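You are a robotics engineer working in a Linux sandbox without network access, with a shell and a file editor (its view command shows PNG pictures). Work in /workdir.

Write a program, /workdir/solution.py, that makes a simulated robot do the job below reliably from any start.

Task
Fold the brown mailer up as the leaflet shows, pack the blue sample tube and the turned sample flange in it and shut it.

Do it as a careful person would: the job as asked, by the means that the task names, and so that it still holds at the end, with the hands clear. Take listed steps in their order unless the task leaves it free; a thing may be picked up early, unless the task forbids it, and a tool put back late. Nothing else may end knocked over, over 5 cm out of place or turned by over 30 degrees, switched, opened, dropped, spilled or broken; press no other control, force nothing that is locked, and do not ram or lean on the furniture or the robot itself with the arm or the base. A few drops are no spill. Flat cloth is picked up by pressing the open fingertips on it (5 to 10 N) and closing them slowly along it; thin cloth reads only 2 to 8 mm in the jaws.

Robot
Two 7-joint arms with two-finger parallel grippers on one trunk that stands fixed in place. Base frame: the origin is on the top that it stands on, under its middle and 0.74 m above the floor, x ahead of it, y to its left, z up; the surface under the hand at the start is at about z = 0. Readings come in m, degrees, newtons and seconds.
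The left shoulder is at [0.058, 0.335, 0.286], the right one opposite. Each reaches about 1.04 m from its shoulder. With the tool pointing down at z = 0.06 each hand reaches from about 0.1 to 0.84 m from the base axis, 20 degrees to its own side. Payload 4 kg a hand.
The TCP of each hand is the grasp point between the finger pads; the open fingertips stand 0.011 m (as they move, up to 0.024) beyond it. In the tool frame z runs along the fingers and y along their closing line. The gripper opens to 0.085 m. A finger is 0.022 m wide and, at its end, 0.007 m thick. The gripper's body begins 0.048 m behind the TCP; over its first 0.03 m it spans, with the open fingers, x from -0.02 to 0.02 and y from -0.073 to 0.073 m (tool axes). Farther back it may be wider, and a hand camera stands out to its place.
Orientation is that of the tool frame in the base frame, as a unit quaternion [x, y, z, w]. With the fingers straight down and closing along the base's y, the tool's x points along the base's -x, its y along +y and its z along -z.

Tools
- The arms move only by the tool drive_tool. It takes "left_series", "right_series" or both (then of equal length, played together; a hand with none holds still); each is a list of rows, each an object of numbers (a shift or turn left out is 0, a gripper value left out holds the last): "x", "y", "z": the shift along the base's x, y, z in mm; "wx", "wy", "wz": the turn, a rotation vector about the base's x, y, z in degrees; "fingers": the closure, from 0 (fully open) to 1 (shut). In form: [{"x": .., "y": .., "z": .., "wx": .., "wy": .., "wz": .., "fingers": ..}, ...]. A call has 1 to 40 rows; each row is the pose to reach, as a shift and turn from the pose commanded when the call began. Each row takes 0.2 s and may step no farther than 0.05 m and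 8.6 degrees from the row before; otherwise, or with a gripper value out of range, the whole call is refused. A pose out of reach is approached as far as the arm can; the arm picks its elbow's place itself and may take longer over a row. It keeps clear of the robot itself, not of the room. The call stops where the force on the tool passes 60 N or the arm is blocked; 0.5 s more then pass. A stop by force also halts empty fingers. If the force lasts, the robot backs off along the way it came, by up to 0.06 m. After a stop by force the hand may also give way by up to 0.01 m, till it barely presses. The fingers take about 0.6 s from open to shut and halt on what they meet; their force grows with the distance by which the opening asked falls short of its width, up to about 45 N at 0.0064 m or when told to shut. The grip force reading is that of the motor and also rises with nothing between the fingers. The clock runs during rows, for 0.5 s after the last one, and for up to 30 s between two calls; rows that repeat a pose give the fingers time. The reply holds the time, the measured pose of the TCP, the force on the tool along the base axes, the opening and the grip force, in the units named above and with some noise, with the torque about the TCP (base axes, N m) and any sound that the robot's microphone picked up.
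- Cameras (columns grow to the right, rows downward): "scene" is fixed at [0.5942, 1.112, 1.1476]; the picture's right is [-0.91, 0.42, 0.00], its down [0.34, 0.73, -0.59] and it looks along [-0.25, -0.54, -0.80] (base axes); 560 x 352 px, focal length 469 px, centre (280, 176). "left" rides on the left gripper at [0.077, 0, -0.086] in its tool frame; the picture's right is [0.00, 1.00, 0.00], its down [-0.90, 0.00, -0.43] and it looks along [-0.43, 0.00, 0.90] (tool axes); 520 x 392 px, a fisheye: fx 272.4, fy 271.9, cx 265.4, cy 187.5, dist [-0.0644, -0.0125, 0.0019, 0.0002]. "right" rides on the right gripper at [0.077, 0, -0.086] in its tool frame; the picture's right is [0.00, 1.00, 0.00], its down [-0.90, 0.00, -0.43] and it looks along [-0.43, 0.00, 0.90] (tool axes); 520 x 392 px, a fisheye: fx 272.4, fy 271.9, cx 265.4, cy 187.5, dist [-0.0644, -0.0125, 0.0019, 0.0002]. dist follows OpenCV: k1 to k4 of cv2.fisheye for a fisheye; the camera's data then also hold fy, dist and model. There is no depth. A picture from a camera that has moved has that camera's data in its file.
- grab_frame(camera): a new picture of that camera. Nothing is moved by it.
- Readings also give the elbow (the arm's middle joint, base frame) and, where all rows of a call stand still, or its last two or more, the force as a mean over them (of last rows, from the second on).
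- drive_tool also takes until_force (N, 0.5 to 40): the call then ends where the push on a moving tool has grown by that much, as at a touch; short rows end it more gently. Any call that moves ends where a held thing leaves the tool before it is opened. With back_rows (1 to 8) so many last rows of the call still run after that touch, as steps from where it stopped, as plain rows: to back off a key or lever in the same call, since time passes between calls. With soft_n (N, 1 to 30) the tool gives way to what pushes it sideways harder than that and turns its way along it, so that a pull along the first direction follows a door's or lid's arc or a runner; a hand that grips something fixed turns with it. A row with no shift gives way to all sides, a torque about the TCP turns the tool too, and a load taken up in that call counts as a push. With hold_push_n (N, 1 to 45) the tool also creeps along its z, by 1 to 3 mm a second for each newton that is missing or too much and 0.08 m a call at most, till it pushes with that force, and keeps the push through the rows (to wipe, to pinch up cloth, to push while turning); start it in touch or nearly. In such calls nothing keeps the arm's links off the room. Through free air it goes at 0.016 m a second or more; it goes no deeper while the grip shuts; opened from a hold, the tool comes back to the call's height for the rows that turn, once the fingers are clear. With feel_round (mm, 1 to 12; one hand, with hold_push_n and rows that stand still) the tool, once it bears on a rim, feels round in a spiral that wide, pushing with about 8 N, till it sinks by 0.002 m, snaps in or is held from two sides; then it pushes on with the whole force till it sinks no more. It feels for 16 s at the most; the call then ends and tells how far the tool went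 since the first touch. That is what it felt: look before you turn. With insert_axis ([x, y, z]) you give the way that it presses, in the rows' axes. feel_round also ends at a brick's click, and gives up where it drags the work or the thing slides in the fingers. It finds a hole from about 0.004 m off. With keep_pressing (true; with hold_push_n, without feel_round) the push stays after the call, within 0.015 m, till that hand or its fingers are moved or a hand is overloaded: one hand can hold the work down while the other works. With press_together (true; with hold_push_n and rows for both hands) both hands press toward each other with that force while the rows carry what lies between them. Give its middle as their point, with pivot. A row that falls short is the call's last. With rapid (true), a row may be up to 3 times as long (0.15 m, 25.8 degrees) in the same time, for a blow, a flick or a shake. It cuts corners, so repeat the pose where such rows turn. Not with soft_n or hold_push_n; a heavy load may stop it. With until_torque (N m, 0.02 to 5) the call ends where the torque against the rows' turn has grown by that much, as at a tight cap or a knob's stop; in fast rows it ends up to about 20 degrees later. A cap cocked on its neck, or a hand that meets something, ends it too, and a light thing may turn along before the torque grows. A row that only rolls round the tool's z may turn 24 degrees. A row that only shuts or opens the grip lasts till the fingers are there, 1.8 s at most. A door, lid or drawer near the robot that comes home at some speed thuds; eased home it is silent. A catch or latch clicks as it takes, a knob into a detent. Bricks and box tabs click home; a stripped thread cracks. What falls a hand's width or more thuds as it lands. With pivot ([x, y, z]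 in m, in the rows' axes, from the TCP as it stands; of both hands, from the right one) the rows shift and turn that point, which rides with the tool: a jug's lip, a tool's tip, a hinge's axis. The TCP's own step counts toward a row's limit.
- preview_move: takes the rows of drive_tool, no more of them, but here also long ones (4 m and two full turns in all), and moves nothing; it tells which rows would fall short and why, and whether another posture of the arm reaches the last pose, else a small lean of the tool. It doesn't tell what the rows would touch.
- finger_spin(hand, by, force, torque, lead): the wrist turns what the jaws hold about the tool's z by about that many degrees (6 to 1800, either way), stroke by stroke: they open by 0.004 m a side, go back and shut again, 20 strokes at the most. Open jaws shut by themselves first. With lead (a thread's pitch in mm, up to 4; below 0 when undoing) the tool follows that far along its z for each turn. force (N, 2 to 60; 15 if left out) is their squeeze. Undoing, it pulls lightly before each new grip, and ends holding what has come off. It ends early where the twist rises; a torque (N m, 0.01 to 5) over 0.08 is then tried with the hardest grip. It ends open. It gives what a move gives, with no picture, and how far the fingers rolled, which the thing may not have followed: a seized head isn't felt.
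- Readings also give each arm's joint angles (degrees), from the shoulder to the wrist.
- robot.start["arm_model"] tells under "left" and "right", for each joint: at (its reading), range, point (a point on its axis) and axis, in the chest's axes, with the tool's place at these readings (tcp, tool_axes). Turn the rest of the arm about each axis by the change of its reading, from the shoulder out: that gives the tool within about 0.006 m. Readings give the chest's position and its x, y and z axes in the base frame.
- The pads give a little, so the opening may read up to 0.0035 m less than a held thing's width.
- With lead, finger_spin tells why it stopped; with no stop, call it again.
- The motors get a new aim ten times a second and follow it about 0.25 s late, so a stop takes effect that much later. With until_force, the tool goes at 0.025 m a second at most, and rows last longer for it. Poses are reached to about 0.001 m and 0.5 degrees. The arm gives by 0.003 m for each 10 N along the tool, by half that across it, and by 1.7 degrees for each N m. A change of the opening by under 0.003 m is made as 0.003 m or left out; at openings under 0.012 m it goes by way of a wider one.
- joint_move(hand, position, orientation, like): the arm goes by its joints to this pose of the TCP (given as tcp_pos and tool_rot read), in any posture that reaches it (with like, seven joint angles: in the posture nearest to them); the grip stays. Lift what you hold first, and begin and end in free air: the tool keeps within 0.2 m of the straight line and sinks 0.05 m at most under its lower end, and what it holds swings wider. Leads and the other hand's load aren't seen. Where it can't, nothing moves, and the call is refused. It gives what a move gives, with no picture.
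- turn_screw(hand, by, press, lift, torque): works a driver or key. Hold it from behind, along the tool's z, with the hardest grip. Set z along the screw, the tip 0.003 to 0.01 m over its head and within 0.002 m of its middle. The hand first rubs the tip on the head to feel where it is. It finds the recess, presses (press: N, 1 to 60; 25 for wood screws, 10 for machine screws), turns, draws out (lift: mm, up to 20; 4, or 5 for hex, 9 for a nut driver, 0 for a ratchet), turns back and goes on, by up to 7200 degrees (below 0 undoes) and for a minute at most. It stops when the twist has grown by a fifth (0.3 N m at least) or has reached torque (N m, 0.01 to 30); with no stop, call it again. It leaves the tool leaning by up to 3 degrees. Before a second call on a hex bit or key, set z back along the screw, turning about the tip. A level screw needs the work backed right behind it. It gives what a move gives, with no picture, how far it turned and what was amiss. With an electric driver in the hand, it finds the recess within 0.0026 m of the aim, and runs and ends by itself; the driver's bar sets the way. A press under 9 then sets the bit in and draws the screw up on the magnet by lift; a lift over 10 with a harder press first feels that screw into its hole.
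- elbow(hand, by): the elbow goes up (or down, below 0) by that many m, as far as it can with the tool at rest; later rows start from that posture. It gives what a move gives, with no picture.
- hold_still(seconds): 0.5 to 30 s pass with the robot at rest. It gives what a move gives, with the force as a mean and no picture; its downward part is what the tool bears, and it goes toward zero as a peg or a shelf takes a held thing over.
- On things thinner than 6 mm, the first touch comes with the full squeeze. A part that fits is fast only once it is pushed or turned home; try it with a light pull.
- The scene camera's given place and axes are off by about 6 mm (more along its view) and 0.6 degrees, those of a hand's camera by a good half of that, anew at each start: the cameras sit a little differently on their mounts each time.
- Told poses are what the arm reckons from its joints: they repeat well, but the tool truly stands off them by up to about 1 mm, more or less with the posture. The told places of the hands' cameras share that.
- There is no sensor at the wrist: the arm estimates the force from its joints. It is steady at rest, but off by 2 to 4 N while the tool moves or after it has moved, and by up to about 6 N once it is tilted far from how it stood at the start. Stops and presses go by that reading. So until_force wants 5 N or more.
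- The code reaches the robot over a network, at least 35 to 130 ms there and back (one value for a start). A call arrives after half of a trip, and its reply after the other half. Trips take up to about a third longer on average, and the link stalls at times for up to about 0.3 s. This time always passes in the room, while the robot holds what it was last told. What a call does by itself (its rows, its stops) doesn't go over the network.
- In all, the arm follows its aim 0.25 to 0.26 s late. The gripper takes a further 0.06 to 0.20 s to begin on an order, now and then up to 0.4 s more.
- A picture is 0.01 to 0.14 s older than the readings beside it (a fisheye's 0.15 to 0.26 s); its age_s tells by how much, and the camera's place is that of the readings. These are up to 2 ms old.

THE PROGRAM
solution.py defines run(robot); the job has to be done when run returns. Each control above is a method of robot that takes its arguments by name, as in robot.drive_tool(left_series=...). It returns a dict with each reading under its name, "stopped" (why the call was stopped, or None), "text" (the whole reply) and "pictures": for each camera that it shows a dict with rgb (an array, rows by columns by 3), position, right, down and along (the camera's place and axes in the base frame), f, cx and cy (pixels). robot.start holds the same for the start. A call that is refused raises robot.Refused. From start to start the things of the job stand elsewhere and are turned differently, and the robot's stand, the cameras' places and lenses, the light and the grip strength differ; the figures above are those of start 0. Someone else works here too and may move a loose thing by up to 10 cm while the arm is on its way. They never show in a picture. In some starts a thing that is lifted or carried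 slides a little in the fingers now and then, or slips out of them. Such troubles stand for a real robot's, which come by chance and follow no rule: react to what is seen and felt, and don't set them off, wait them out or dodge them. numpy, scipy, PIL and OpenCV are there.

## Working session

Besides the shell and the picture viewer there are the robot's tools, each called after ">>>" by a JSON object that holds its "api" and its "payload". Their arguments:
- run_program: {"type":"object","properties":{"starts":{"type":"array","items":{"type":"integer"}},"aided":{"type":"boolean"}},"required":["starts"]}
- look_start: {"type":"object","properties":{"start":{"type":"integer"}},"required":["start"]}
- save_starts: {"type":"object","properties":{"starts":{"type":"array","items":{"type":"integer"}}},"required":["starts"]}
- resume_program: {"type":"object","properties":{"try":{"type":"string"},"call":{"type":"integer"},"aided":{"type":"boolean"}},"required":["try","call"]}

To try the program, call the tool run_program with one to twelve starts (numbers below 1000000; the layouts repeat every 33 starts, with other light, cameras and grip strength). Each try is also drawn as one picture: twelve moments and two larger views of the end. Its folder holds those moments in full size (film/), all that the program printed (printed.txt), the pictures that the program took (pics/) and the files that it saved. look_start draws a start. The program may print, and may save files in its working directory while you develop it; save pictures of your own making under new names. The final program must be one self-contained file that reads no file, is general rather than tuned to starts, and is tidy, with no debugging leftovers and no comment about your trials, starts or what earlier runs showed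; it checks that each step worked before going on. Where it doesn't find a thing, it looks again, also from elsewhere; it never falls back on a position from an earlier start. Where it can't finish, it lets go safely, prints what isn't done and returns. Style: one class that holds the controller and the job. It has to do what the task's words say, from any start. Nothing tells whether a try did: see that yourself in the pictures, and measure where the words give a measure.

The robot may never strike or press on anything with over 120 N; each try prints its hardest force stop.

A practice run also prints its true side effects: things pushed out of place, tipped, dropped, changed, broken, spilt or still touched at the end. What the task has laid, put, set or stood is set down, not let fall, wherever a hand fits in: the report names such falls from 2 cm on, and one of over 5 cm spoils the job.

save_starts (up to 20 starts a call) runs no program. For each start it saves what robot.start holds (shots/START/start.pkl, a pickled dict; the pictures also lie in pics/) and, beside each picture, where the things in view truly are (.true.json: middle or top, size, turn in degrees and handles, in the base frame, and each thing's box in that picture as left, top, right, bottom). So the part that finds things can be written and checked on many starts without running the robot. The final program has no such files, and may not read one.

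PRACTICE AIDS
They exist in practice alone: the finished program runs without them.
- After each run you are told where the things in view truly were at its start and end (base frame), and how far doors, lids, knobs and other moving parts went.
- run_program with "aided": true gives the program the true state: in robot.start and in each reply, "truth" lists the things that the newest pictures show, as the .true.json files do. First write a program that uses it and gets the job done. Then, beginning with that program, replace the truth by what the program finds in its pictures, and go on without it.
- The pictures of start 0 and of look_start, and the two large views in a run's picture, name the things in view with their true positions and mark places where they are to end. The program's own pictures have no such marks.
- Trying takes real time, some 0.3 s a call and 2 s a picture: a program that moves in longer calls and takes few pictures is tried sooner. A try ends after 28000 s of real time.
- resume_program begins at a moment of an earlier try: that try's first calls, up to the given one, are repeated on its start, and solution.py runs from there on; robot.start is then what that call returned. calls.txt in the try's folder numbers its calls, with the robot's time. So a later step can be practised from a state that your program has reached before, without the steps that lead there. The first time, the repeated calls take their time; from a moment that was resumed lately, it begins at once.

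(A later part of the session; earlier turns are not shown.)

```bash
cd /workdir; cat src/c_fold.py src/d_do.py
```

```text
    # ---- The folds

    @staticmethod
    def against(point, normal, rot, length=0.0):
        """Where the shut fingertips stand when they just touch a plane through a point from the normal's side."""
        depth = 11 * abs(normal @ rot[:, 0]) + 8 * abs(normal @ rot[:, 1]) + length * max(normal @ rot[:, 2], 0)
        return point + normal * depth

    @staticmethod
    def beside(point, outward, rot):
        """Where the shut fingertips stand when their end touches a point from a side."""
        return point + rot[:, :2] @ ([11, 8] * np.clip(4 * np.asarray(outward) @ rot[:, :2], -1, 1))

    def over_bend(self, sign, x, rot):
        """Keys that push the front (-1) or back (+1) wall over by its outer face, and let it come back."""
        keys = []
        for angle, then in ((90, None), (115, None), (135, None), (158 + 2 * sign, "dwell"), (110, None)):
            cos, sin = heading(angle)
            along, normal = np.array([0, sign * cos, sin]), np.array([0, sign * sin, -cos])
            touch = np.array([x, sign * 59, CARD / 2]) + 48 * along + CARD / 2 * normal
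            keys.append(Key(self.beside(touch, (0, sign, 0), rot), rot, 0, 10, then))
        return keys

    def rub(self, outward, camera, give, way):
        """Keys that set the shut fingertips down outside an edge and then lead their inner side along
        a way of (point, lean, pace)."""
        outward = np.array([*outward, 0.0])
        rots = [attitude(camera, lean * outward[:2]) for _, lean, _ in way]
        keys = [Key(self.beside(np.array(point, float), outward, rot), rot, 0, pace)
                for (point, _, pace), rot in zip(way, rots)]
        down = keys[0]._replace(tip=keys[0].tip + 20 * outward, pace=10, then="touch")
        return [withdrawn(down, 30), down, keys[0]._replace(then="feel", give=give * outward)] + keys[1:]

    def raise_flap(self, x, crease, edge, camera, angle):
        """Keys that get a fingertip under a flap that reaches from one y to another and stands at an angle."""
        sign, length = np.sign(edge), abs(edge - crease)
        if angle > 20:
            rot = attitude(camera, (0, 15 * sign))
            return [Key((x, edge + sign * y, z), rot, 0, 10) for y, z in ((35, 70), (22, 8), (-20, 12))]
        return self.rub((0, sign), camera, 10, [
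            ((x, crease + sign * (length * heading(angle)[0] - press), length * heading(angle)[1]), lean, 4) for
            angle, lean, press in ((0, 0, 10), (10, 0, 10), (20, 0, 10), (30, 4, 9), (40, 10, 8), (48, 15, 6))])

    def front_fold(self, shape):
        """Rub the front wall's edge up with a fingertip, then bend the wall past upright till it sets."""
        strokes = []
        for camera in ((0, -1), (1, 0), (-1, 0), (0, 1)):
            for x in (30, -30):
                keys = self.raise_flap(x, -59, -121.5, camera, shape["front"])
                rot = keys[-1].rot
                strokes.append(keys + self.over_bend(-1, x, rot) + [Key((x, -100, 50), rot), Key((x, -110, 90), rot)])
        return Fold("front wall", strokes, [shape] + [{**shape, "front": a} for a in (50, 90, 120, 145)]
                    + [{**shape, "front": 88, "front ear+": -20, "front ear-": -20}],
                    self.holds([(0, 15), (-25, 15), (25, 15), (0, 35)], 44), 36, {"front": 68}, (0, -8))

    def handle_fold(self, shape):
        """Lift the tuck flap a little, as a handle for the back wall, while the other hand holds the lid down."""
        strokes = []
        for camera in ((0, 1), (1, 0), (-1, 0), (0, -1)):
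            keys = self.raise_flap(0, 236.4, 292.5, camera, shape["tuck"])
            rot = keys[-1].rot
            touch = self.on_card({"tuck": 64}, "tuck", 0, 280)[0]
            keys.append(Key(self.beside(touch, (0, 1, 0), rot), rot, 0, 4, "dwell"))
            strokes.append(keys + [Key((0, 305, 36), rot, 0, 10), Key((0, 315, 70), rot)])
        holds = [hold._replace(tip=np.add(hold.tip, (0, 176, 0))) for hold in self.holds([(0, -10), (0, 10)], 44)]
        return Fold("handle", strokes, [shape] + [{**shape, "tuck": angle} for angle in (64, 32)], holds, 36,
                    {"tuck": 16}, (0, 8))

    def back_fold(self, shape):
        """Pinch the tuck flap and pull lid and back wall up by it, taut, so that the wall's crease is
        the one that gives. Then bend the wall past upright from behind till it sets."""
        strokes, slope = [], shape["back"] + shape["lid"] + shape["tuck"]
        hinge = np.array([0, 59, CARD / 2])
        root = self.on_card(shape, "tuck", 0, 236.4)[0]
        start = np.degrees(np.arctan2(*(root - hinge)[:0:-1]))
        for camera in (1, -1):
            rot = attitude((camera, 0), (0, np.clip(90 - slope, -10, 28)))
            grip = Key(root - 32 * rot[:, 2], rot, 30, 8, "grip")
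            wide = grip._replace(tip=grip.tip - camera * np.clip(50 - slope, 0, 24) / 2 * rot[:, 1], gap=76, then=None)
            keys = [withdrawn(wide, 50), wide, grip]
            for angle, pull, lean in ((10, -1, 28), (20, -1, 28), (30, 0, 28), (45, 0, 28), (60, 0, 28), (75, -1, 28),
                                      (92, -1, 22), (110, -2, 14)):
                rot = attitude((camera, 0), (0, lean))
                if angle > min(start, 100):
                    keys.append(Key(hinge + (177.4 + pull) * np.r_[0, heading(angle)] - 32 * rot[:, 2], rot, 0, 10))
            keys[-1] = keys[-1]._replace(then="dwell")
            keys.append(keys[-1]._replace(gap=40, then="pause"))
            keys.append(withdrawn(keys[-1], 45))
            rot = attitude((0, 1), (0, 30))
            keys += [Key((0, y, z), rot, 0, pace) for y, z, pace in (
                (175, 252, 25), (265, 195, 25), (265, 110, 25), (205, 25, 20), (140, 20, 12), (100, 31, 10), (86, 40, 10))]
            strokes.append(keys + self.over_bend(1, 0, rot) + [Key((0, 110, 50), rot), Key((0, 170, 60), rot)])
        return Fold("back wall", strokes, [shape] + [{**shape, "back": back, "lid": lid, "tuck": tuck} for back, lid, tuck in (
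            (0, 0, 60), (45, 0, 17), (105, 0, -30), (82, -23, 5))],
                    [Key((x, -25, CARD), attitude((0, -1), (lean, -18)), 44) for lean in (0, 20, -20) for x in (0, 35, -35)],
                    28, {"back": 68})

    def ear_fold(self, shape, side, sign):
        """Swing an ear of the front (-1) or back (+1) wall round, past square, till it sets."""
        wall = "back" if sign > 0 else "front"
        name = f"{wall} ear{'+' if side > 0 else '-'}"
        cos, sin = heading(shape[wall] if sign > 0 else 88)
        along, inward = np.array([0, sign * cos, sin]), np.array([0, -sign * sin, cos])
        outward = np.array([side, 0.0, 0.0])
        root = np.array([side * 100, sign * 59, CARD / 2])

        def key(angle, radius=40, off=0.0, pace=8):
            late = np.clip((angle - 20) / 70, 0, 1)
            rot = attitude((side, 0), (side * (34 - 20 * late), -10) if sign > 0 else (side * 10, 12 * late - 12))
            cos, sin = heading(angle)
            normal = sin * outward - cos * inward
            touch = (root + (20 + 8 * late) * along + radius * (cos * outward + sin * inward)
                     + (CARD / 2 + off) * normal)
            return Key(self.against(touch, normal, rot, 22), rot, 0, pace)

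        start = min(shape[name], 0) - 10
        keys = [key(start, 85, 12, 20), key(start, 51, 15, 20)]
        keys.insert(0, keys[0]._replace(tip=keys[0].tip + 50 * UP))
        keys += [key(10, 52), key(35, 49), key(60, 44), key(90), key(120), key(146)._replace(then="dwell"),
                 key(110), key(66, 42)]
        keys.append(keys[-1]._replace(tip=keys[-1].tip + 60 * UP + 15 * outward, pace=20))
        return Fold(name, [keys], [{**shape, name: a} for a in (shape[name], 90, 140, 80)],
                    self.holds([(-side * 35, -5), (-side * 55, -5)], 45) if sign > 0 else
                    self.wall_grips((-side * 30, -side * 55)), 10 + 10 * sign, {name: 62})

    @staticmethod
    def straddle(side, inner, outer, pace=4, then=None):
        """The key that puts the ends of the two pads at two places (x, z) across a side wall."""
        (x, z), (across, rise) = np.add(inner, outer) / 2, np.subtract(outer, inner)
        lean = np.degrees(np.arctan2(-rise, across))
        return Key((side * x, -2, z), attitude((0, -1), (side * lean, 0)), np.hypot(across, rise), pace, then)

    def side_fold(self, shape, side, holds):
        """Rub a side wall's edge up, pinch it and raise the wall, then press the strip on its top flat till it sets."""
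        mark = "+" if side > 0 else "-"

        def bent(outer, top, inner):
            return {**shape, "outer" + mark: outer, "top" + mark: top, "inner" + mark: inner}

        def pinch(stage, gap=0, then=None):
            touch, normal = self.on_card(stage, "inner" + mark, side * 205, -2)
            lean = np.degrees(np.arctan2(-normal[2], side * normal[0]))
            return Key(touch - CARD / 2 * normal, attitude((0, -1), (side * lean, 0)), gap, 10, then)

        height = self.on_card(shape, "inner" + mark, side * 233, -2)[0][2]
        keys = self.rub((side, 0), (0, -1), 5, [((side * x, -2, z), lean, pace) for x, z, lean, pace in (
            (230, 0, 0, 4), (229, 12, 0, 5), (224, 30, 4, 6), (213, 46, 10, 6), (203, 52, 10, 6), (225, 75, 20, 15))])
        grip = pinch(bent(0, 10, 42) if height < 45 else shape, 58, "grip")
        keys = keys * int(height < 18) + ([grip._replace(tip=grip.tip + [side * 32, 0, rise], pace=20, then=None)
                                        for rise in (45, 0)] if height < 45 else [withdrawn(grip, 50)])
        keys += [grip] + [pinch(bent(20, 10, 32)), pinch(bent(45, 10, 24))] * int(height < 70)
        keys += [pinch(bent(80, 7, 10), 0, "dwell"), pinch(bent(60, 10, 20)), pinch(bent(50, 10, 20), 30)]
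        keys.append(withdrawn(keys[-1], 45))
        for x, z, lean, pace, then in (
                (235, 125, 25, 25, None), (230, 32, 30, 25, None), (176, 34, 30, 15, None), (158, 57, 28, 8, None),
                (136, 72, 22, 8, None), (111, 78, 14, 6, None), (104, 73, 8, 3, None), (97, 69, 4, 3, None),
                (89, 67, 0, 3, None), (88, 61, 0, 3, "dwell"), (90, 74, 0, 4, None), (120, 92, 10, 10, None),
                (175, 85, 20, 15, None), (190, 130, 20, 25, None)):
            rot = attitude((0, -1), (side * lean, 0))
            keys.append(Key(self.beside(np.array([side * x, -2, z]), (side, 0, 0), rot), rot, 0, pace, then))
        return Fold("side wall" + mark, [keys], [shape] + [bent(*angles) for angles in (
            (45, 10, 24), (90, 20, 20), (90, 80, 15), (52, 48, 15))], holds, 26,
                    {"outer" + mark: 35, "top" + mark: 25}, (4 * side, 0))

    def lock_fold(self, shape, side, holds=None):
        """Roll a creased side wall over the ears, pinch its foot to the outer wall and press its tabs home."""
        mark = "+" if side > 0 else "-"
        keys = [self.straddle(side, *key) for key in (
            ((175, 135), (222, 112), 20), ((170, 84), (217, 60), 20), ((115, 86), (162, 58), 10), ((87, 82), (136, 54), 8),
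            ((68, 74), (118, 46), 6), ((60, 62), (109, 42), 5), ((63, 50), (108, 38)), ((68, 38), (108, 32)),
            ((72, 24), (108, 22)), ((76, 13), (107, 13)), ((88, 12), (106, 12)), ((100, 11), (100, 11), 4, "pause"),
            ((60, 14), (140, 14), 20, "pause"), ((60, 90), (140, 90), 20), ((100, 85), (100, 85), 20, "pause"),
            ((100, 70), (100, 70), 8), ((100, 54), (100, 54), 3, "pause"), ((100, 70), (100, 70), 5),
            ((100, 120), (100, 120), 25))]
        shapes = [shape, {**shape, "outer" + mark: 90, "top" + mark: 70, "inner" + mark: 25}, {**shape, **LOCKED[side]}]
        return Fold("inner wall" + mark, [keys], shapes, holds or self.ear_grips(shape, -side), 0,
                    {"outer" + mark: 82, "top" + mark: 70, "inner" + mark: 70})

    @staticmethod
    def ear_grips(shape, side):
        """Ways to pinch a back ear and stand the back wall upright with it."""
        def key(back, lean, camera, gap):
            cos, sin = heading(back)
            return Key(np.array([side * 102, 59 + 22 * cos - 29 * sin, 22 * sin + 29 * cos + CARD / 2]),
                       attitude((0, camera), (0, lean + (76 - back) / 2)), gap, 15, "grip")
        return [key(shape["back"], lean, camera, 40)._replace(give=withdrawn(key(90, lean, camera, 0), -3)._replace(pace=4))
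                for camera in (-1, 1) for lean in (0, -12, 12, -25)]

    @staticmethod
    def wall_grips(places, press=5):
        """Ways to pinch the standing front wall, upright ones first, and press it down by some mm."""
        grips = [Key((x, -60, 34), attitude((camera, 0), (lean, -2)), 44, 15, "grip")
                 for lean in (0, 15, -15, 28, -28) for x in places for camera in (1, -1)]
        return [key._replace(give=Key(key.tip - press * UP, key.rot, 0, 4)) if press else key for key in grips]

    @staticmethod
    def on_card(shape, name, x, y):
        """Where a point on the underside of the flat blank is in a shape, and the normal there."""
        rot, shift = panel_frames(shape)[name]
        return rot @ [x, y, 0] + shift, -rot[:, 2]

    def wing_fold(self, shape, side):
        """Swing a wing of the lid round from behind, past square, while the other hand pinches the lid."""
        name = "wing" + ("+" if side > 0 else "-")
        keys = []
        for angle, lean, off, pace, then in (
                (0, (34, 24), 16, 15, None), (0, (34, 24), 0, 8, None), (25, (34, 18), 0, 8, None),
                (55, (34, 12), 0, 8, None), (85, (30, 6), 0, 8, None), (115, (26, 0), 0, 8, None),
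                (148, (22, 0), 0, 8, "dwell"), (115, (26, 0), 0, 10, None), (75, (30, 6), 12, 12, None)):
            rot = attitude((side, 0), (side * lean[0], lean[1]))
            touch, normal = self.on_card({**shape, name: angle}, name, side * 130, 185)
            keys.append(Key(self.beside(touch + off * normal, normal, rot), rot, 0, pace, then))
        keys = [withdrawn(keys[0], 60)] + keys + [withdrawn(keys[-1], 60)]
        grips = []
        for x in (0, -30):
            touch, normal = self.on_card(shape, "lid", side * x, 226)
            grips += [Key(touch - CARD / 2 * normal, attitude((camera, 0), (lean, self.slope(normal))), 70, 15, "grip")
                      for lean in (0, -side * 12) for camera in (-side, side)]
        return Fold(name, [keys], [{**shape, name: angle} for angle in (0, 60, 148, 86)], grips, 0, {name: 72})

    @staticmethod
    def slope(normal):
        """How far a panel with some normal leans back."""
        return -np.degrees(np.arctan2(normal[2], normal[1]))

    def tuck_fold(self, shape):
        """Pinch the tuck flap and bend it forward while the lid goes back, till both creases set."""
        strokes = []
        shapes = [{**shape, "lid": lid, "tuck": tuck} for lid, tuck in (
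            (shape["lid"], shape["tuck"]), (-36, 40), (-48, 62), (-58, 84), (-66, 104), (-52, 80), (-38, 58))]
        for x, camera in ((0, 1), (0, -1), (45, 1), (-45, -1)):
            keys = []
            for stage, then in zip(shapes, ("grip", None, None, None, "dwell", None, None)):
                touch, normal = self.on_card(stage, "tuck", x, 266)
                rot = attitude((camera, 0), (0, self.slope(normal)))
                keys.append(Key(touch - CARD / 2 * normal, rot, 60 * (then == "grip"), 10, then))
            keys.append(keys[-1]._replace(gap=40, pace=15, then="pause"))
            strokes.append([withdrawn(keys[0], 60)] + keys + [withdrawn(keys[-1], 60)])
        return Fold("tuck flap", strokes, shapes, self.wall_grips((65, -65)), 0, {"tuck": 42})

    def lid_fold(self, shape):
        """Swing the lid over with one finger, turn the tuck flap in with the other and press the lid home."""
        strokes = []
        way = ((shape["lid"], 32, 12), (shape["lid"], 32, 0), (-15, 32, 0), (5, 32, 0), (25, 28, 0), (42, 18, 0), (55, 6, 0))
        for camera in (1, -1):
            def key(rear, front, pace=8, then=None):
                """The key that puts the ends of the two pads at two places."""
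                _, across, drop = rear - front
                return Key((rear + front) / 2, attitude((camera, 0), (0, -np.degrees(np.arctan2(drop, across)))),
                           np.hypot(across, drop), pace, then)

            def on_lid(lid, off=0):
                touch, normal = self.on_card({**shape, "lid": lid}, "lid", 0, 208)
                return touch + off * normal

            def ahead(rear, lean, gap):
                return rear + gap * np.array([0, -heading(lean)[0], heading(lean)[1]])

            keys = [key(on_lid(lid, off), ahead(on_lid(lid, off), lean, 82), 10) for lid, lean, off in way]
            keys += [key(on_lid(lid), self.on_card({**shape, "lid": lid, "tuck": tuck}, "tuck", 0, 236.4 + radius)[0], 5)
                     for lid, tuck, radius in ((56, 62, 36), (56, 88, 34), (57, 112, 32), (63, 112, 31), (70, 107, 28))]
            keys += [key(on_lid(lid), ahead(on_lid(lid), lean, gap), pace, then) for lid, lean, gap, pace, then in (
                (72, -15, 62, 8, None), (82, -5, 62, 5, None), (94, -5, 62, 3, "dwell"), (80, -5, 62, 3, None))]
            strokes.append([withdrawn(keys[0], 70)] + keys + [withdrawn(keys[-1], 70)])
        holds = [Key((side * 107, -8, 66), attitude((side * camera, 0), (side * lean, 0)), 50)
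                 for lean in (20, 30) for camera in (1, -1) for side in (1, -1)]
        shapes = [{**shape, "lid": lid, "tuck": tuck} for lid, tuck in ((shape["lid"], 58), (0, 58), (30, 58), (56, 58))]
        return Fold("lid", strokes, shapes + [FOLDED], holds, 20, {"lid": 84, "tuck": 80})

    @staticmethod
    def holds(places, gap):
        """Ways to press both fingertips on the mailer's floor, upright ones first."""
        return [Key((x, y, CARD), attitude(heading(camera), lean * heading(camera)), gap)
                for lean in (0, 15, -15, 28, -28) for x, y in places for camera in range(0, 360, 30)
                if abs(y) + (gap / 2 + 7) * abs(heading(camera)[0]) + 11 * abs(heading(camera)[1]) < 52]
    # ---- Doing a fold

    def approach(self, hand, keys, poses=None, pose=None):
        """Bring a hand to the first of some keys, with the other hand out of the way of them all."""
        poses = self.pose[None] if poses is None else poses
        arms = [self.reach(hand, *tool_pose(poses, key), key.gap)[2:] for key in keys]
        swept = np.vstack([balls for balls, _ in arms]).reshape(-1, 3), np.tile(arms[0][1], len(keys) * len(poses))
        if self.holder is None and ball_gap(*swept, *self.present_balls(OTHER[hand])) < 0.04:
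            self.park(OTHER[hand], swept)
        self.travel(hand, *tool_pose(self.pose if pose is None else pose, keys[0]), keys[0].gap)

    def take_hold(self, hand, key, *force):
        """Press the fingertips on the card or, for a key that says so, pinch it between them."""
        if key.then == "grip":
            self.approach(hand, [withdrawn(key, 65), key])
            self.glance(hand)
            self.stroke(hand, [key])
            if key.give:
                self.stroke(hand, [key.give])
        else:
            self.approach(hand, [raised(key, 70), key])
            self.glance(hand)
            self.bear_on(hand, key, *force)
        self.holder = hand

    def bear_on(self, hand, key, force, brace=(0, 0)):
        """Lower a hand onto the card till it presses with about a force, and with some more sideways."""
        touch = tool_pose(self.pose, raised(key, 0))[0]
        self.move(hand, touch + 0.008 * UP)
        wanted = self.force(hand) + spin(self.pose[2]) @ [-brace[0], -brace[1], force]
        shift, depth, pressed = np.zeros(3), force * 0.00025, 0.0
        for _ in range(5):
            if not self.move(hand, touch + shift - depth * UP, pace=0.005) or self.measured(hand)[0][2] < touch[2] - 0.008:
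                raise Failed(f"the {hand} hand finds nothing to press on")
            missing = wanted - self.force(hand)
            pressed = force - missing[2]
            deeper = np.clip(depth * force / max(pressed, 1.0), depth / 2, min(depth + 0.008, 0.02)) - depth
            if abs(deeper) < 0.001 + 0.08 * depth and np.linalg.norm(missing[:2]) < 3:
                break
            shift, depth = shift - 0.0005 * missing * [1, 1, 0], depth + deeper
        if pressed < 0.5 * force:
            raise Failed(f"the {hand} hand does not press")

    def let_go(self, key):
        hand, self.holder = self.holder, None
        if key.then == "grip":
            key = (key.give or key)._replace(gap=key.gap, pace=15, then="pause")
            self.stroke(hand, [key, withdrawn(key, 65)])
        else:
            self.stroke(hand, [raised(key, 10)._replace(pace=10), raised(key, 80)._replace(pace=40)])

    def stroke(self, hand, keys):
        """Lead a hand through keys. After a touch, heights count from the table as it was felt."""
        way, lift = [], 0.0
        for index, key in enumerate(keys):
            position, rot = tool_pose(self.pose, key)
            way.append((position + (lift - 0.002 * (key.then == "touch")) * UP, rot, key.gap, key.pace / 1000))
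            if key.then or index == len(keys) - 1:
                if not self.drive({hand: way}):
                    raise Failed(f"the {hand} hand was stopped in a fold")
                way = []
            if key.then == "touch":
                lift = self.measured(hand)[0][2] - position[2] - 0.0003
            elif key.then == "feel":
                self.feel_edge(hand, key, lift)
            elif key.then == "dwell":
                self.call("hold_still", seconds=7)
            elif key.then == "grip":
                self.move(hand, tool_pose(self.pose, key._replace(gap=0))[0], gap=0, pace=0.005)
                if not 0.7 < self.opening(hand) < 8:
                    raise Failed(f"the card is not between the fingers of the {hand} hand")

    def feel_edge(self, hand, key, lift):
        """Correct the mailer's pose till the arm gives as much as a key against an edge asks for."""
        outward = spin(self.pose[2]) @ unit(key.give)
        for _ in range(5):
            missing = np.linalg.norm(key.give) / 1000 - (self.measured(hand)[0] - self.aim[hand][0]) @ outward
            if -0.0012 < missing < 0.0002 * np.linalg.norm(key.give):
                return
            self.pose = self.pose - missing * outward
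            self.move(hand, tool_pose(self.pose, key)[0] + lift * UP, pace=0.004)
        raise Failed(f"the {hand} hand does not find the edge of the card")

    def perform(self, fold, worker, keys, hold):
        self.take_hold(OTHER[worker], hold, fold.force, fold.brace)
        self.approach(worker, keys)
        self.stroke(worker, keys[1:])
        self.shape = fold.shapes[-1]
        self.let_go(hold)


    def attempt(self, action, *arguments):
        """Do something that may be tried again; if it fails, let go and draw the hands clear."""
        try:
            action(*arguments)
            return True
        except Failed as trouble:
            print(f"Trouble: {trouble}.")
            self.back_off()
            return False

    def back_off(self):
        """Open what the fingers pinch and draw the hands back out of the work, the holding one last."""
        hands, self.holder = sorted(HANDS, key=lambda hand: hand == self.holder), None
        for hand in hands:
            position, rot = self.aim[hand] = self.measured(hand)
            if position[2] < 0.26:
                if self.opening(hand) - self.gap[hand] > (4 if self.gap[hand] else 0.7):
                    self.move(hand, gap=min(self.opening(hand) + 25, OPEN))
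                self.move(hand, position - np.clip(0.17 - position[2], 0.06, 0.12) * rot[:, 2], pace=0.015)
```

```bash
cd /workdir; cat src/g_see.py src/h_find.py src/i_fit.py src/j_job.py
```

```text
    # ---- Pictures

    def robot_balls(self, hands=HANDS):
        """Spheres that cover arms, their columns and the mast."""
        posts = [(x, y, z, 0.058) for x, y, top in self.shoulder.values() for z in np.linspace(0.03, top + 0.03, 9)]
        posts += [(-0.015, 0, z, 0.035) for z in np.arange(0.1, 0.4, 0.03)] + [(0.005, 0, z, 0.06) for z in (0.03, 0.08)]
        arms = [self.present_balls(hand) for hand in hands]
        return (np.vstack([centres for centres, _ in arms] + [np.array(posts)[:, :3]]),
                np.concatenate([radii + 0.006 for _, radii in arms] + [np.array(posts)[:, 3]]))

    def view(self, camera, picture):
        """A picture with maps of what its pixels look like: 1 for yes, -1 for no, 0 where the robot is in the way.

        Colours count relative to the table's dark mat, which takes out the camera's cast and gain.
        """
        view = self.remounted({**picture, "camera": camera, "told": told_place(picture)}, self.mounts[camera])
        directions = rays(view, 4)
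        seen = ~hidden(view["position"], directions @ view["axes"].T, *self.robot_balls()) & (directions[..., 2] > 0.5)
        seen = cv2.resize(seen.astype(np.float32), view["rgb"].shape[1::-1]) > 0.9
        colour = cv2.GaussianBlur(view["rgb"].astype(np.float32), (0, 0), 0.7) + 2
        warmth, light = np.log(colour[..., 0] / colour[..., 2]), np.log(colour.mean(-1))
        ahead = np.zeros_like(seen)
        pixels = project(view, lattice((0.3, 0.5, 0), (0.004, 0.004, 1)) + [0.3, 0.1, 0])
        ahead[tuple(np.clip(pixels[:, ::-1], 0, np.array(seen.shape) - 1).astype(int).T)] = True
        ahead &= seen
        dark = ahead & (light < np.percentile(light[ahead], 25) + 0.3)
        warmth -= self.casts.setdefault(camera, np.median(warmth[dark]))
        neutral = seen & (np.abs(warmth) < 0.15)
        light -= np.percentile(light[neutral & ahead if (neutral & ahead).sum() > 300 else neutral], 35)
        mat = np.minimum((0.2 - np.abs(warmth)) / 0.06, (0.55 - np.abs(light + 0.1)) / 0.12)
        relief = cv2.morphologyEx(cv2.GaussianBlur(light, (0, 0), 0.9), cv2.MORPH_GRADIENT, np.ones((5, 5)))
        card = np.minimum((warmth - 0.34) / 0.08, (light + 0.9) / 0.2)
        maps = {"mat": mat, "plain": np.minimum(mat, (0.2 - relief) / 0.05), "card": card,
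                "ground": np.maximum(mat, card), "blue": (-0.35 - warmth) / 0.15,
                "pale": np.minimum((light - 0.4) / 0.15, (0.3 - np.abs(warmth)) / 0.08)}
        return {**view, "seen": seen.astype(np.float32), "colour": np.moveaxis(colour, -1, 0),
                **{kind: np.clip(maps[kind], -1, 1) * seen for kind in maps}}

    @staticmethod
    def remounted(view, mount):
        """The view with its camera shifted (mm) and turned (degrees) in its own axes from where it is told to be."""
        position, axes = view["told"]
        return {**view, "position": position + axes @ mount[:3] / 1000, "axes": axes @ turn(mount[3:], 1)}

    def grab(self, camera):
        return self.view(camera, self.robot.grab_frame(camera=camera)["pictures"][camera])

    def look(self, points, earlier=(), hands=HANDS):
        """A view from where a hand's camera shows some points best, and not as earlier views did.

        It comes in a list, which is empty if no camera can show them.
        """
        points = points[np.linspace(0, len(points) - 1, min(len(points), 70)).astype(int)]
        targets = [points.mean(0)] + list(points[self.random.choice(len(points), 5 * (np.ptp(points[:, :2], axis=0).max() > 0.7))])
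        rots = np.array([attitude(heading(roll), lean * heading(side)) for roll in range(0, 360, 30)
                         for lean in (0, 20, 35) for side in range(0, 360, 45 if lean else 360)])
        options = {}
        for hand in hands:
            offset, axes = self.eye[hand]
            gaze = rots @ axes @ GAZE
            places = np.vstack([target - distance * gaze for target in targets for distance in (0.24, 0.32, 0.42, 0.52)])
            turned = np.resize(rots, (len(places), 3, 3))
            costs = self.travel_costs(hand, places - turned @ offset, turned)
            places, turned, costs = (part[np.isfinite(costs)] for part in (places, turned, costs))
            sight = points - places[:, None]
            x, y, z = np.moveaxis(sight @ turned @ axes, -1, 0)
            shown = (np.abs(x) < z) & (y > -0.65 * z) & (y < 0.07 * z)
            for part in np.array_split(np.arange(len(places)), 1 + len(places) // 500):
                shown[part] &= ~hidden(places[part], unit(sight[part]), *self.robot_balls([OTHER[hand]]))
            gain = (shown / (0.3 + np.linalg.norm(sight, axis=-1))).mean(-1)
            for view in earlier:
                alike = np.einsum("nij,ij->n", turned @ axes, view["axes"]) / 3
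                gain *= (1 - 0.6 * np.exp(8 * (turned @ axes @ GAZE @ (view["axes"] @ GAZE) - 1))) * (
                    1 - 0.3 * np.maximum(alike, 0) * (view["camera"] == hand))
            costs[gain < 0.02] = np.inf
            options[hand] = (places - turned @ offset, turned, 0.05 * costs - np.log(gain + 1e-3))
        for hand in sorted(options, key=lambda hand: options[hand][2].min(initial=np.inf)):
            if self.travel_to_best(hand, *options[hand], OPEN):
                return [self.grab(hand)]
        return []

    # ---- Finding things

    @staticmethod
    def evidence(views, kind, points):
        """How much points look like a kind of surface in the views that show them, from -1 to 1."""
        total = count = 0.0
        for view in views:
            pixels = project(view, points)
            total, count = total + sampled(view[kind], pixels), count + sampled(view["seen"], pixels)
        return total / np.maximum(count, 1)

    def search(self, views, template, middle, spans, step, rounds=3):
        """The pose near a middle at which a template of (kind, points, weight) fits best, and its score."""
        size = max(np.linalg.norm(points[:, :2], axis=1).max() for _, points, _ in template)
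        spans = np.array(spans, float)
        for _ in range(rounds):
            steps = np.array([step, step, step / size])
            poses = composed(np.array(middle, float), lattice(spans, steps))
            low, high = poses[:, :2].min(0) - size - step, poses[:, :2].max(0) + size + step
            scores = np.zeros(len(poses))
            for kind, points, weight in template:
                if len(poses) < 1000:
                    scores += weight * self.evidence(views, kind, placed(poses, points)).mean(-1)
                    continue
                levels, layer = np.unique(np.round(points[:, 2] / step), return_inverse=True)
                x, y, z = np.meshgrid(*map(np.arange, low, high, (step / 2, step / 2)), levels * step, indexing="ij")
                field = self.evidence(views, kind, np.stack([x, y, z], axis=-1))
                for part in np.array_split(np.arange(len(poses)), 1 + len(poses) // 4000):
                    cells = ((placed(poses[part], points)[..., :2] - low) / (step / 2) + 0.5).astype(int)
                    scores[part] += weight * field[cells[..., 0], cells[..., 1], layer].mean(-1)
            middle, spans, step = poses[scores.argmax()], np.minimum(spans, 1.3 * steps), step / 2.5
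        return middle, scores.max() / sum(abs(weight) for _, _, weight in template)

    def find_table(self, views):
        """The table's dark top stands out from the floor along its near edge and at its ends."""
        def edge(outset):
            points = box_rim(0.4 + outset, 0.7 + outset, 0, 0.04)
            return points[points[:, 0] < 0.1]
        template = [("mat", np.vstack([edge(-0.01), edge(-0.04)]), 1), ("mat", np.vstack([edge(0.01), edge(0.04)]), -1),
                    ("mat", lattice((0.3, 0.6, 0), (0.1, 0.1, 1)), 0.3)]
        return self.search(views, template, (0.35, 0.05, 0), (0.3, 0.5, np.radians(70)), 0.03, 4)

    def find_leaflet(self, views):
        """The leaflet leans on a stand on the far half of the table and has a pale margin."""
        def on_sheet(grow):
            along, up, _ = box_rim(0.21 + grow, 0.1485 + grow, 0, 0.025).T
            return np.column_stack([along, 0.453 * (up + 0.1485) - 0.0965, np.maximum(0.891 * (up + 0.1485), 0)])
        beside = on_sheet(0.014)
        template = [("pale", on_sheet(-0.007), 1), ("pale", beside[beside[:, 2] < 0.12], -0.7)]
        return self.search(views, template, composed(self.table, np.array([0.2, 0, -np.pi / 2])),
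                           (0.45, 0.16, np.radians(30)), 0.014)

    def find_mailer(self, views, near=None):
        """Search all the table for the flat blank, or the mailer in its present shape round a pose."""
        points = card_points(self.shape, 24)
        template = [("card", points, 1)]
        if near is not None:
            return self.search(views, template, near, (0.13, 0.13, np.radians(45)), 0.014)
        rim = card_points({}, 15, filled=False) * [1.1, 1.1, 1] - [0, 0.008, 0]
        rim = rim[cKDTree(card_points({}, 6)).query(rim)[0] > 0.01]
        return self.search(views, template + [("card", rim, -0.5)], self.table, (0.4, 0.66, np.pi), 0.025, 4)

    def find_item(self, views, name, near=None, span=0.13):
        """Search for the tube, blue with a white label, or the shiny flange with its dark bore."""
        if name == "tube":
            ends = lattice((0.003, 0.006, 0), (0.003, 0.003, 1)) + [0.05, 0, 0.018]
            template = [("blue", np.vstack([ends, ends * [-1, 1, 1]]), 1),
                        ("pale", lattice((0.03, 0.003, 0), (0.005, 0.003, 1)) + 0.019 * UP, 0.7),
                        ("ground", box_rim(0.054, 0.008, 0.017, 0.005), -0.7), ("ground", box_rim(0.062, 0.018, 0.01, 0.008), 0.7)]
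        else:
            template = [("pale", np.vstack([circle(0.0235, 0.012), circle(0.019, 0.012), circle(0.011, 0.018)]), 1),
                        ("pale", circle(0.006, 0.018), -0.3), ("pale", circle(0.028, 0.012), -0.5),
                        ("ground", circle(0.024, 0.012), -0.5), ("ground", np.vstack([circle(0.03, 0.012), circle(0.036, 0.012)]), 0.7)]
        turns = np.pi / 2 * (name == "tube")
        if near is None:
            return self.search(views, template, self.table, (0.39, 0.69, turns), 0.008)
        return self.search(views, template, near, (span, span, turns), 0.005)
    def survey(self):
        """Look at all of the table, calibrate the cameras on the blank and find everything."""
        views = [self.view(camera, picture) for camera, picture in self.robot.start["pictures"].items()]
        self.table = self.find_table(views)[0]
        self.leaflet = self.find_leaflet(views)[0]
        for hand in HANDS:
            self.move(hand, np.maximum(self.aim[hand][0], [-9, -9, 0.33]))
            self.straighten(hand)
        cells = placed(self.table, lattice((0.3, 0.66, 0), (0.03, 0.03, 1)))
        cells = cells[(self.room_distance(cells) > 0.02) & (self.trunk_distance(cells) > 0.03)]
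        for _ in range(5):
            unseen = cells[~self.shown(views, cells, 0.003)]
            if len(unseen) > 0.03 * len(cells):
                views += self.look(unseen)
        views.append(self.grab("scene"))
        self.table = self.find_table(views)[0]
        self.leaflet = self.find_leaflet(views)[0]
        self.pose, score = self.find_mailer(views)
        if score < 0.4:
            raise Failed("the mailer is not to be found")
        close = []
        for hand in HANDS * 3:
            close += self.look(placed(self.pose, card_points({}, 20, filled=False)), close, [hand])
        close.append(self.grab("scene"))
        self.pose = self.fit(close, self.find_mailer(close, self.pose)[0], {}, {}, calibrate=True)[0]
        views = [self.remounted(view, self.mounts[view["camera"]]) for view in views + close]
        self.leaflet = self.find_leaflet(views)[0]
        for name in ITEM_SIZES:
            self.refind(name, self.find_item(views, name)[0])
        self.map_clutter(views)

    @staticmethod
    def shown(views, points, grain):
        """Which points some view shows with pixels no coarser than a length."""
        return np.any([(sampled(view["seen"], project(view, points)) > 0.9)
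                       & (np.linalg.norm(points - view["position"], axis=-1) < grain * view["f"]) for view in views], axis=0)

    def map_clutter(self, views):
        """Keep away from wherever no view shows the bare mat, unless it is something known that is there."""
        points = placed(self.table, TABLE_CELLS)
        bare = np.max([sampled(view["plain"], project(view, points)) * self.shown([view], points, 0.0035)
                       for view in views], axis=0) > 0.2
        known = np.minimum.reduce([
            cKDTree(placed(self.pose, card_points({}, 8))).query(points)[0], self.item_distance(points),
            self.room_distance(points), self.trunk_distance(points) - 0.04, self.table_margin(points) - 0.01]) < 0.03
        blobs, _ = ndimage.label(ndimage.binary_closing(~bare & ~known))
        taken = (blobs > 0) & (np.bincount(blobs.ravel())[blobs] > 3)
        if taken.any():
            self.clutter = ndimage.distance_transform_edt(~taken) / 100

    def refind(self, name, near, views=()):
        """Measure a thing that should be near a pose from close by; look further and further till it is found."""
        views = list(views)
        for span in (0.03, 0.03, 0.13, 0.13, None, None, None, None):
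            if views:
                pose, score = self.find_item(views, name, near if span else None, span)
                near = pose if score > 0.4 else near
                if score > 0.5 and self.shown(views, pose[None] * [1, 1, 0], 0.0017)[0]:
                    self.items[name] = pose
                    return
            around = placed(near, lattice((span or 0.3, span or 0.3, 0), [(span or 0.3) / 4] * 3))
            views += self.look(around[self.table_margin(around) > -0.03], views)
        raise Failed(f"the {name} is not to be found")

    def has_moved(self, name, pose, view):
        """Whether a view fails to show a thing to pack where it is thought to be."""
        found, score = self.find_item([view], name, pose, 0.03)
        error = found - pose
        error[2] = wrap(2 * error[2]) / 2 * (name == "tube")
        return score < 0.3 or np.linalg.norm(error * [1, 1, 0.05]) > 0.011

    def glance(self, hand):
        pass

    def locate(self, creases=()):
        pass
    # ---- Measuring the mailer

    @staticmethod
    def rims(pose, shape):
        """World points round all panels, on the card's two faces."""
        frames = panel_frames(shape)
        return placed(pose, np.concatenate(
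            [RIMS[name] @ frames[name][0].T + frames[name][1] for name in PANELS], axis=1) / 1000)

    @staticmethod
    def cover(view, pixels, scale=1):
        """The part of a picture that panels cover whose rims lie at some pixels."""
        mask = np.zeros(np.multiply(view["seen"].shape, scale), np.uint8)
        corners = np.round(((pixels + 0.5) * scale - 0.5) * 16).astype(np.int32)
        for rim in np.split(corners, RIM_ENDS[:-1], axis=1):
            for face in (*rim, rim.sum(0) // 2):
                cv2.fillPoly(mask, [face], 1, shift=4)
        return mask

    def contour(self, view, rims, reach):
        """Match the outline of the model with the edge of the card in a view, within some pixels.

        Returns the (face, index) of the rim points, their normals and where along those the edge is.
        """
        pixels = project(view, rims)
        middle = pixels.mean(0)
        normals = unit((middle[RIM_NEXT] - middle[RIM_LAST]) @ [[0, 1], [-1, 0]] + 1e-9)
        mask = self.cover(view, pixels, 3)
        found = []
        for normal in (normals, -normals):
            face = ((pixels[1] - pixels[0]) * normal).sum(-1) > 0
            outer = pixels[face.astype(int), np.arange(len(face))]
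            line = outer[:, None] + np.array([-1.0, 0.8, 2.0, 3.5])[:, None] * normal[:, None]
            good = (((sampled(mask, line * 3 + 1) > 0) == [True, False, False, False]).all(-1)
                    & (sampled(view["seen"], line) > 0.9).all(-1) & RIM_SMOOTH)
            found.append((face[good].astype(int), np.flatnonzero(good), normal[good], outer[good]))
        face, index, normal, outer = map(np.concatenate, zip(*found))
        steps = np.arange(-reach - 3, reach + 3.1, 0.5)
        line = outer[:, None] + steps[:, None] * normal[:, None]
        card = sampled(view["card"], line)
        change = np.linalg.norm([np.gradient(sampled(layer, line), axis=1) for layer in view["colour"]], axis=0)
        fits = np.minimum(card[:, :-12], -card[:, 12:]) > 0.2
        peak = (fits * change[:, 6:-6] * np.exp(-(steps[6:-6] / reach) ** 2)).argmax(-1) + 6
        rows, window = np.arange(len(peak))[:, None], peak[:, None] + np.arange(-3, 4)
        offset = (change[rows, window] ** 2 * steps[window]).sum(-1) / ((change[rows, window] ** 2).sum(-1) + 1e-9)
        good = fits.any(-1)
        return (face[good], index[good]), normal[good], ((outer * normal).sum(-1) + offset)[good]

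    def fit(self, views, pose, shape, spreads, calibrate=False):
        """Fit the mailer's pose and crease angles, each within its spread, to its outline in some views.

        Returns them, with the uncertainty of the pose (mm) and of the angles. To calibrate is to fit
        and keep the mounts of the cameras, too.
        """
        cameras = list(self.mounts) if calibrate else []
        start = np.concatenate([pose * 1000, [shape.get(name, 0.0) for name in spreads], np.zeros(3 + 6 * len(cameras))])
        prior = np.concatenate([[50, 50, 200], list(spreads.values()), [0.3] * 3] + [
            np.repeat([3.5, 0.35], 3) * (1.8 if camera == "scene" else 1) for camera in cameras])

        def unpack(values):
            angles, swell, mounts = np.split(values[3:], [len(spreads), len(spreads) + 3])
            mounts = {**self.mounts, **dict(zip(cameras, mounts.reshape(-1, 6)))}
            return values[:3] / 1000, {**shape, **dict(zip(spreads, angles))}, dict(zip(mounts, swell)), mounts

        def misses(values):
            pose, shape, swell, mounts = unpack(values)
            rims = self.rims(pose, shape)
            return np.concatenate([(project(self.remounted(view, mounts[view["camera"]]), rims[index]) * normal).sum(-1)
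                                   + swell[view["camera"]] - edge for view, (index, normal, edge) in zip(views, matches)])

        values = start.copy()
        for reach in (14, 10, 7, 5, 4, 3, 3):
            *state, _, mounts = unpack(values)
            matches = [self.contour(self.remounted(view, mounts[view["camera"]]), self.rims(*state), reach) for view in views]
            miss = misses(values)
            slopes = np.column_stack([(misses(values + 0.1 * step) - miss) / 0.1 for step in np.eye(len(values))])
            trust = np.concatenate([np.full(len(edge), 0.1 if view["camera"] == "scene" and not calibrate else 1.0)
                                    for view, (_, _, edge) in zip(views, matches)])
            step = np.zeros(len(values))
            for _ in range(4):
                weight = trust / (1 + ((miss + slopes @ step) / (0.25 * reach)) ** 2)
                spread = np.linalg.inv(slopes.T * weight @ slopes + np.diag(prior ** -2.0))
                step = spread @ ((start - values) / prior ** 2 - slopes.T @ (weight * miss))
            values += step
        pose, shape, _, self.mounts = unpack(values)
        doubt = np.sqrt(np.diag(spread))
        self.debug = (matches, misses(values), values)
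        return pose, shape, np.linalg.norm(doubt[:3] * [1, 1, 0.15]), dict(zip(spreads, doubt[3:]))
    # ---- The job

    def fold_makers(self):
        """For each fold, in the leaflet's order: a function from the mailer's shape to the fold."""
        wall = self.wall_grips((-40, -65))
        return [self.front_fold, self.handle_fold, self.back_fold,
                *(partial(self.ear_fold, side=side, sign=sign) for sign in (-1, 1) for side in (1, -1)),
                partial(self.side_fold, side=-1, holds=self.holds([(45, -5), (62, -5)], 45)),
                partial(self.lock_fold, side=-1),
                partial(self.side_fold, side=1, holds=wall), partial(self.lock_fold, side=1, holds=wall),
                partial(self.wing_fold, side=1), partial(self.wing_fold, side=-1), self.tuck_fold, self.lid_fold]

    def make_fold(self, index, maker):
        """Do a fold, again if need be, till the cameras show that it holds."""
        for _ in range(3):
            fold = maker(self.shape)
            if fold.name.startswith("inner wall") and self.shape["front"] < 82:
                self.bring(index, fold)
                self.attempt(self.lead, np.array([self.pose, self.pose]))
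                self.locate()
            self.attempt(self.perform, fold, *self.bring(index, fold))
            self.locate(fold.least)
            if all(self.shape[name] > least for name, least in fold.least.items()):
                return
        raise Failed(f"the {fold.name} does not stay folded")

    def pack(self, name):
        """Put a thing into the mailer, again if need be, till it has been set down there."""
        for _ in range(6):
            done = self.attempt(self.put_in, name)
            self.locate()
            if done and self.in_mailer(self.items[name]):
                return
        raise Failed(f"the {name} cannot be put into the mailer")

    def work(self):
        self.survey()
        makers, folds = self.fold_makers(), []
        for maker in makers:
            folds.append(maker(folds[-1].shapes[-1] if folds else self.shape))
        self.chart(folds)
        for index, maker in enumerate(makers[:-1]):
            self.make_fold(index, maker)
        self.bring(len(folds) - 1, self.lid_fold(self.shape))
        for name in ITEM_SIZES:
            self.pack(name)
        self.items = {}
        self.make_fold(len(folds) - 1, self.lid_fold)
```

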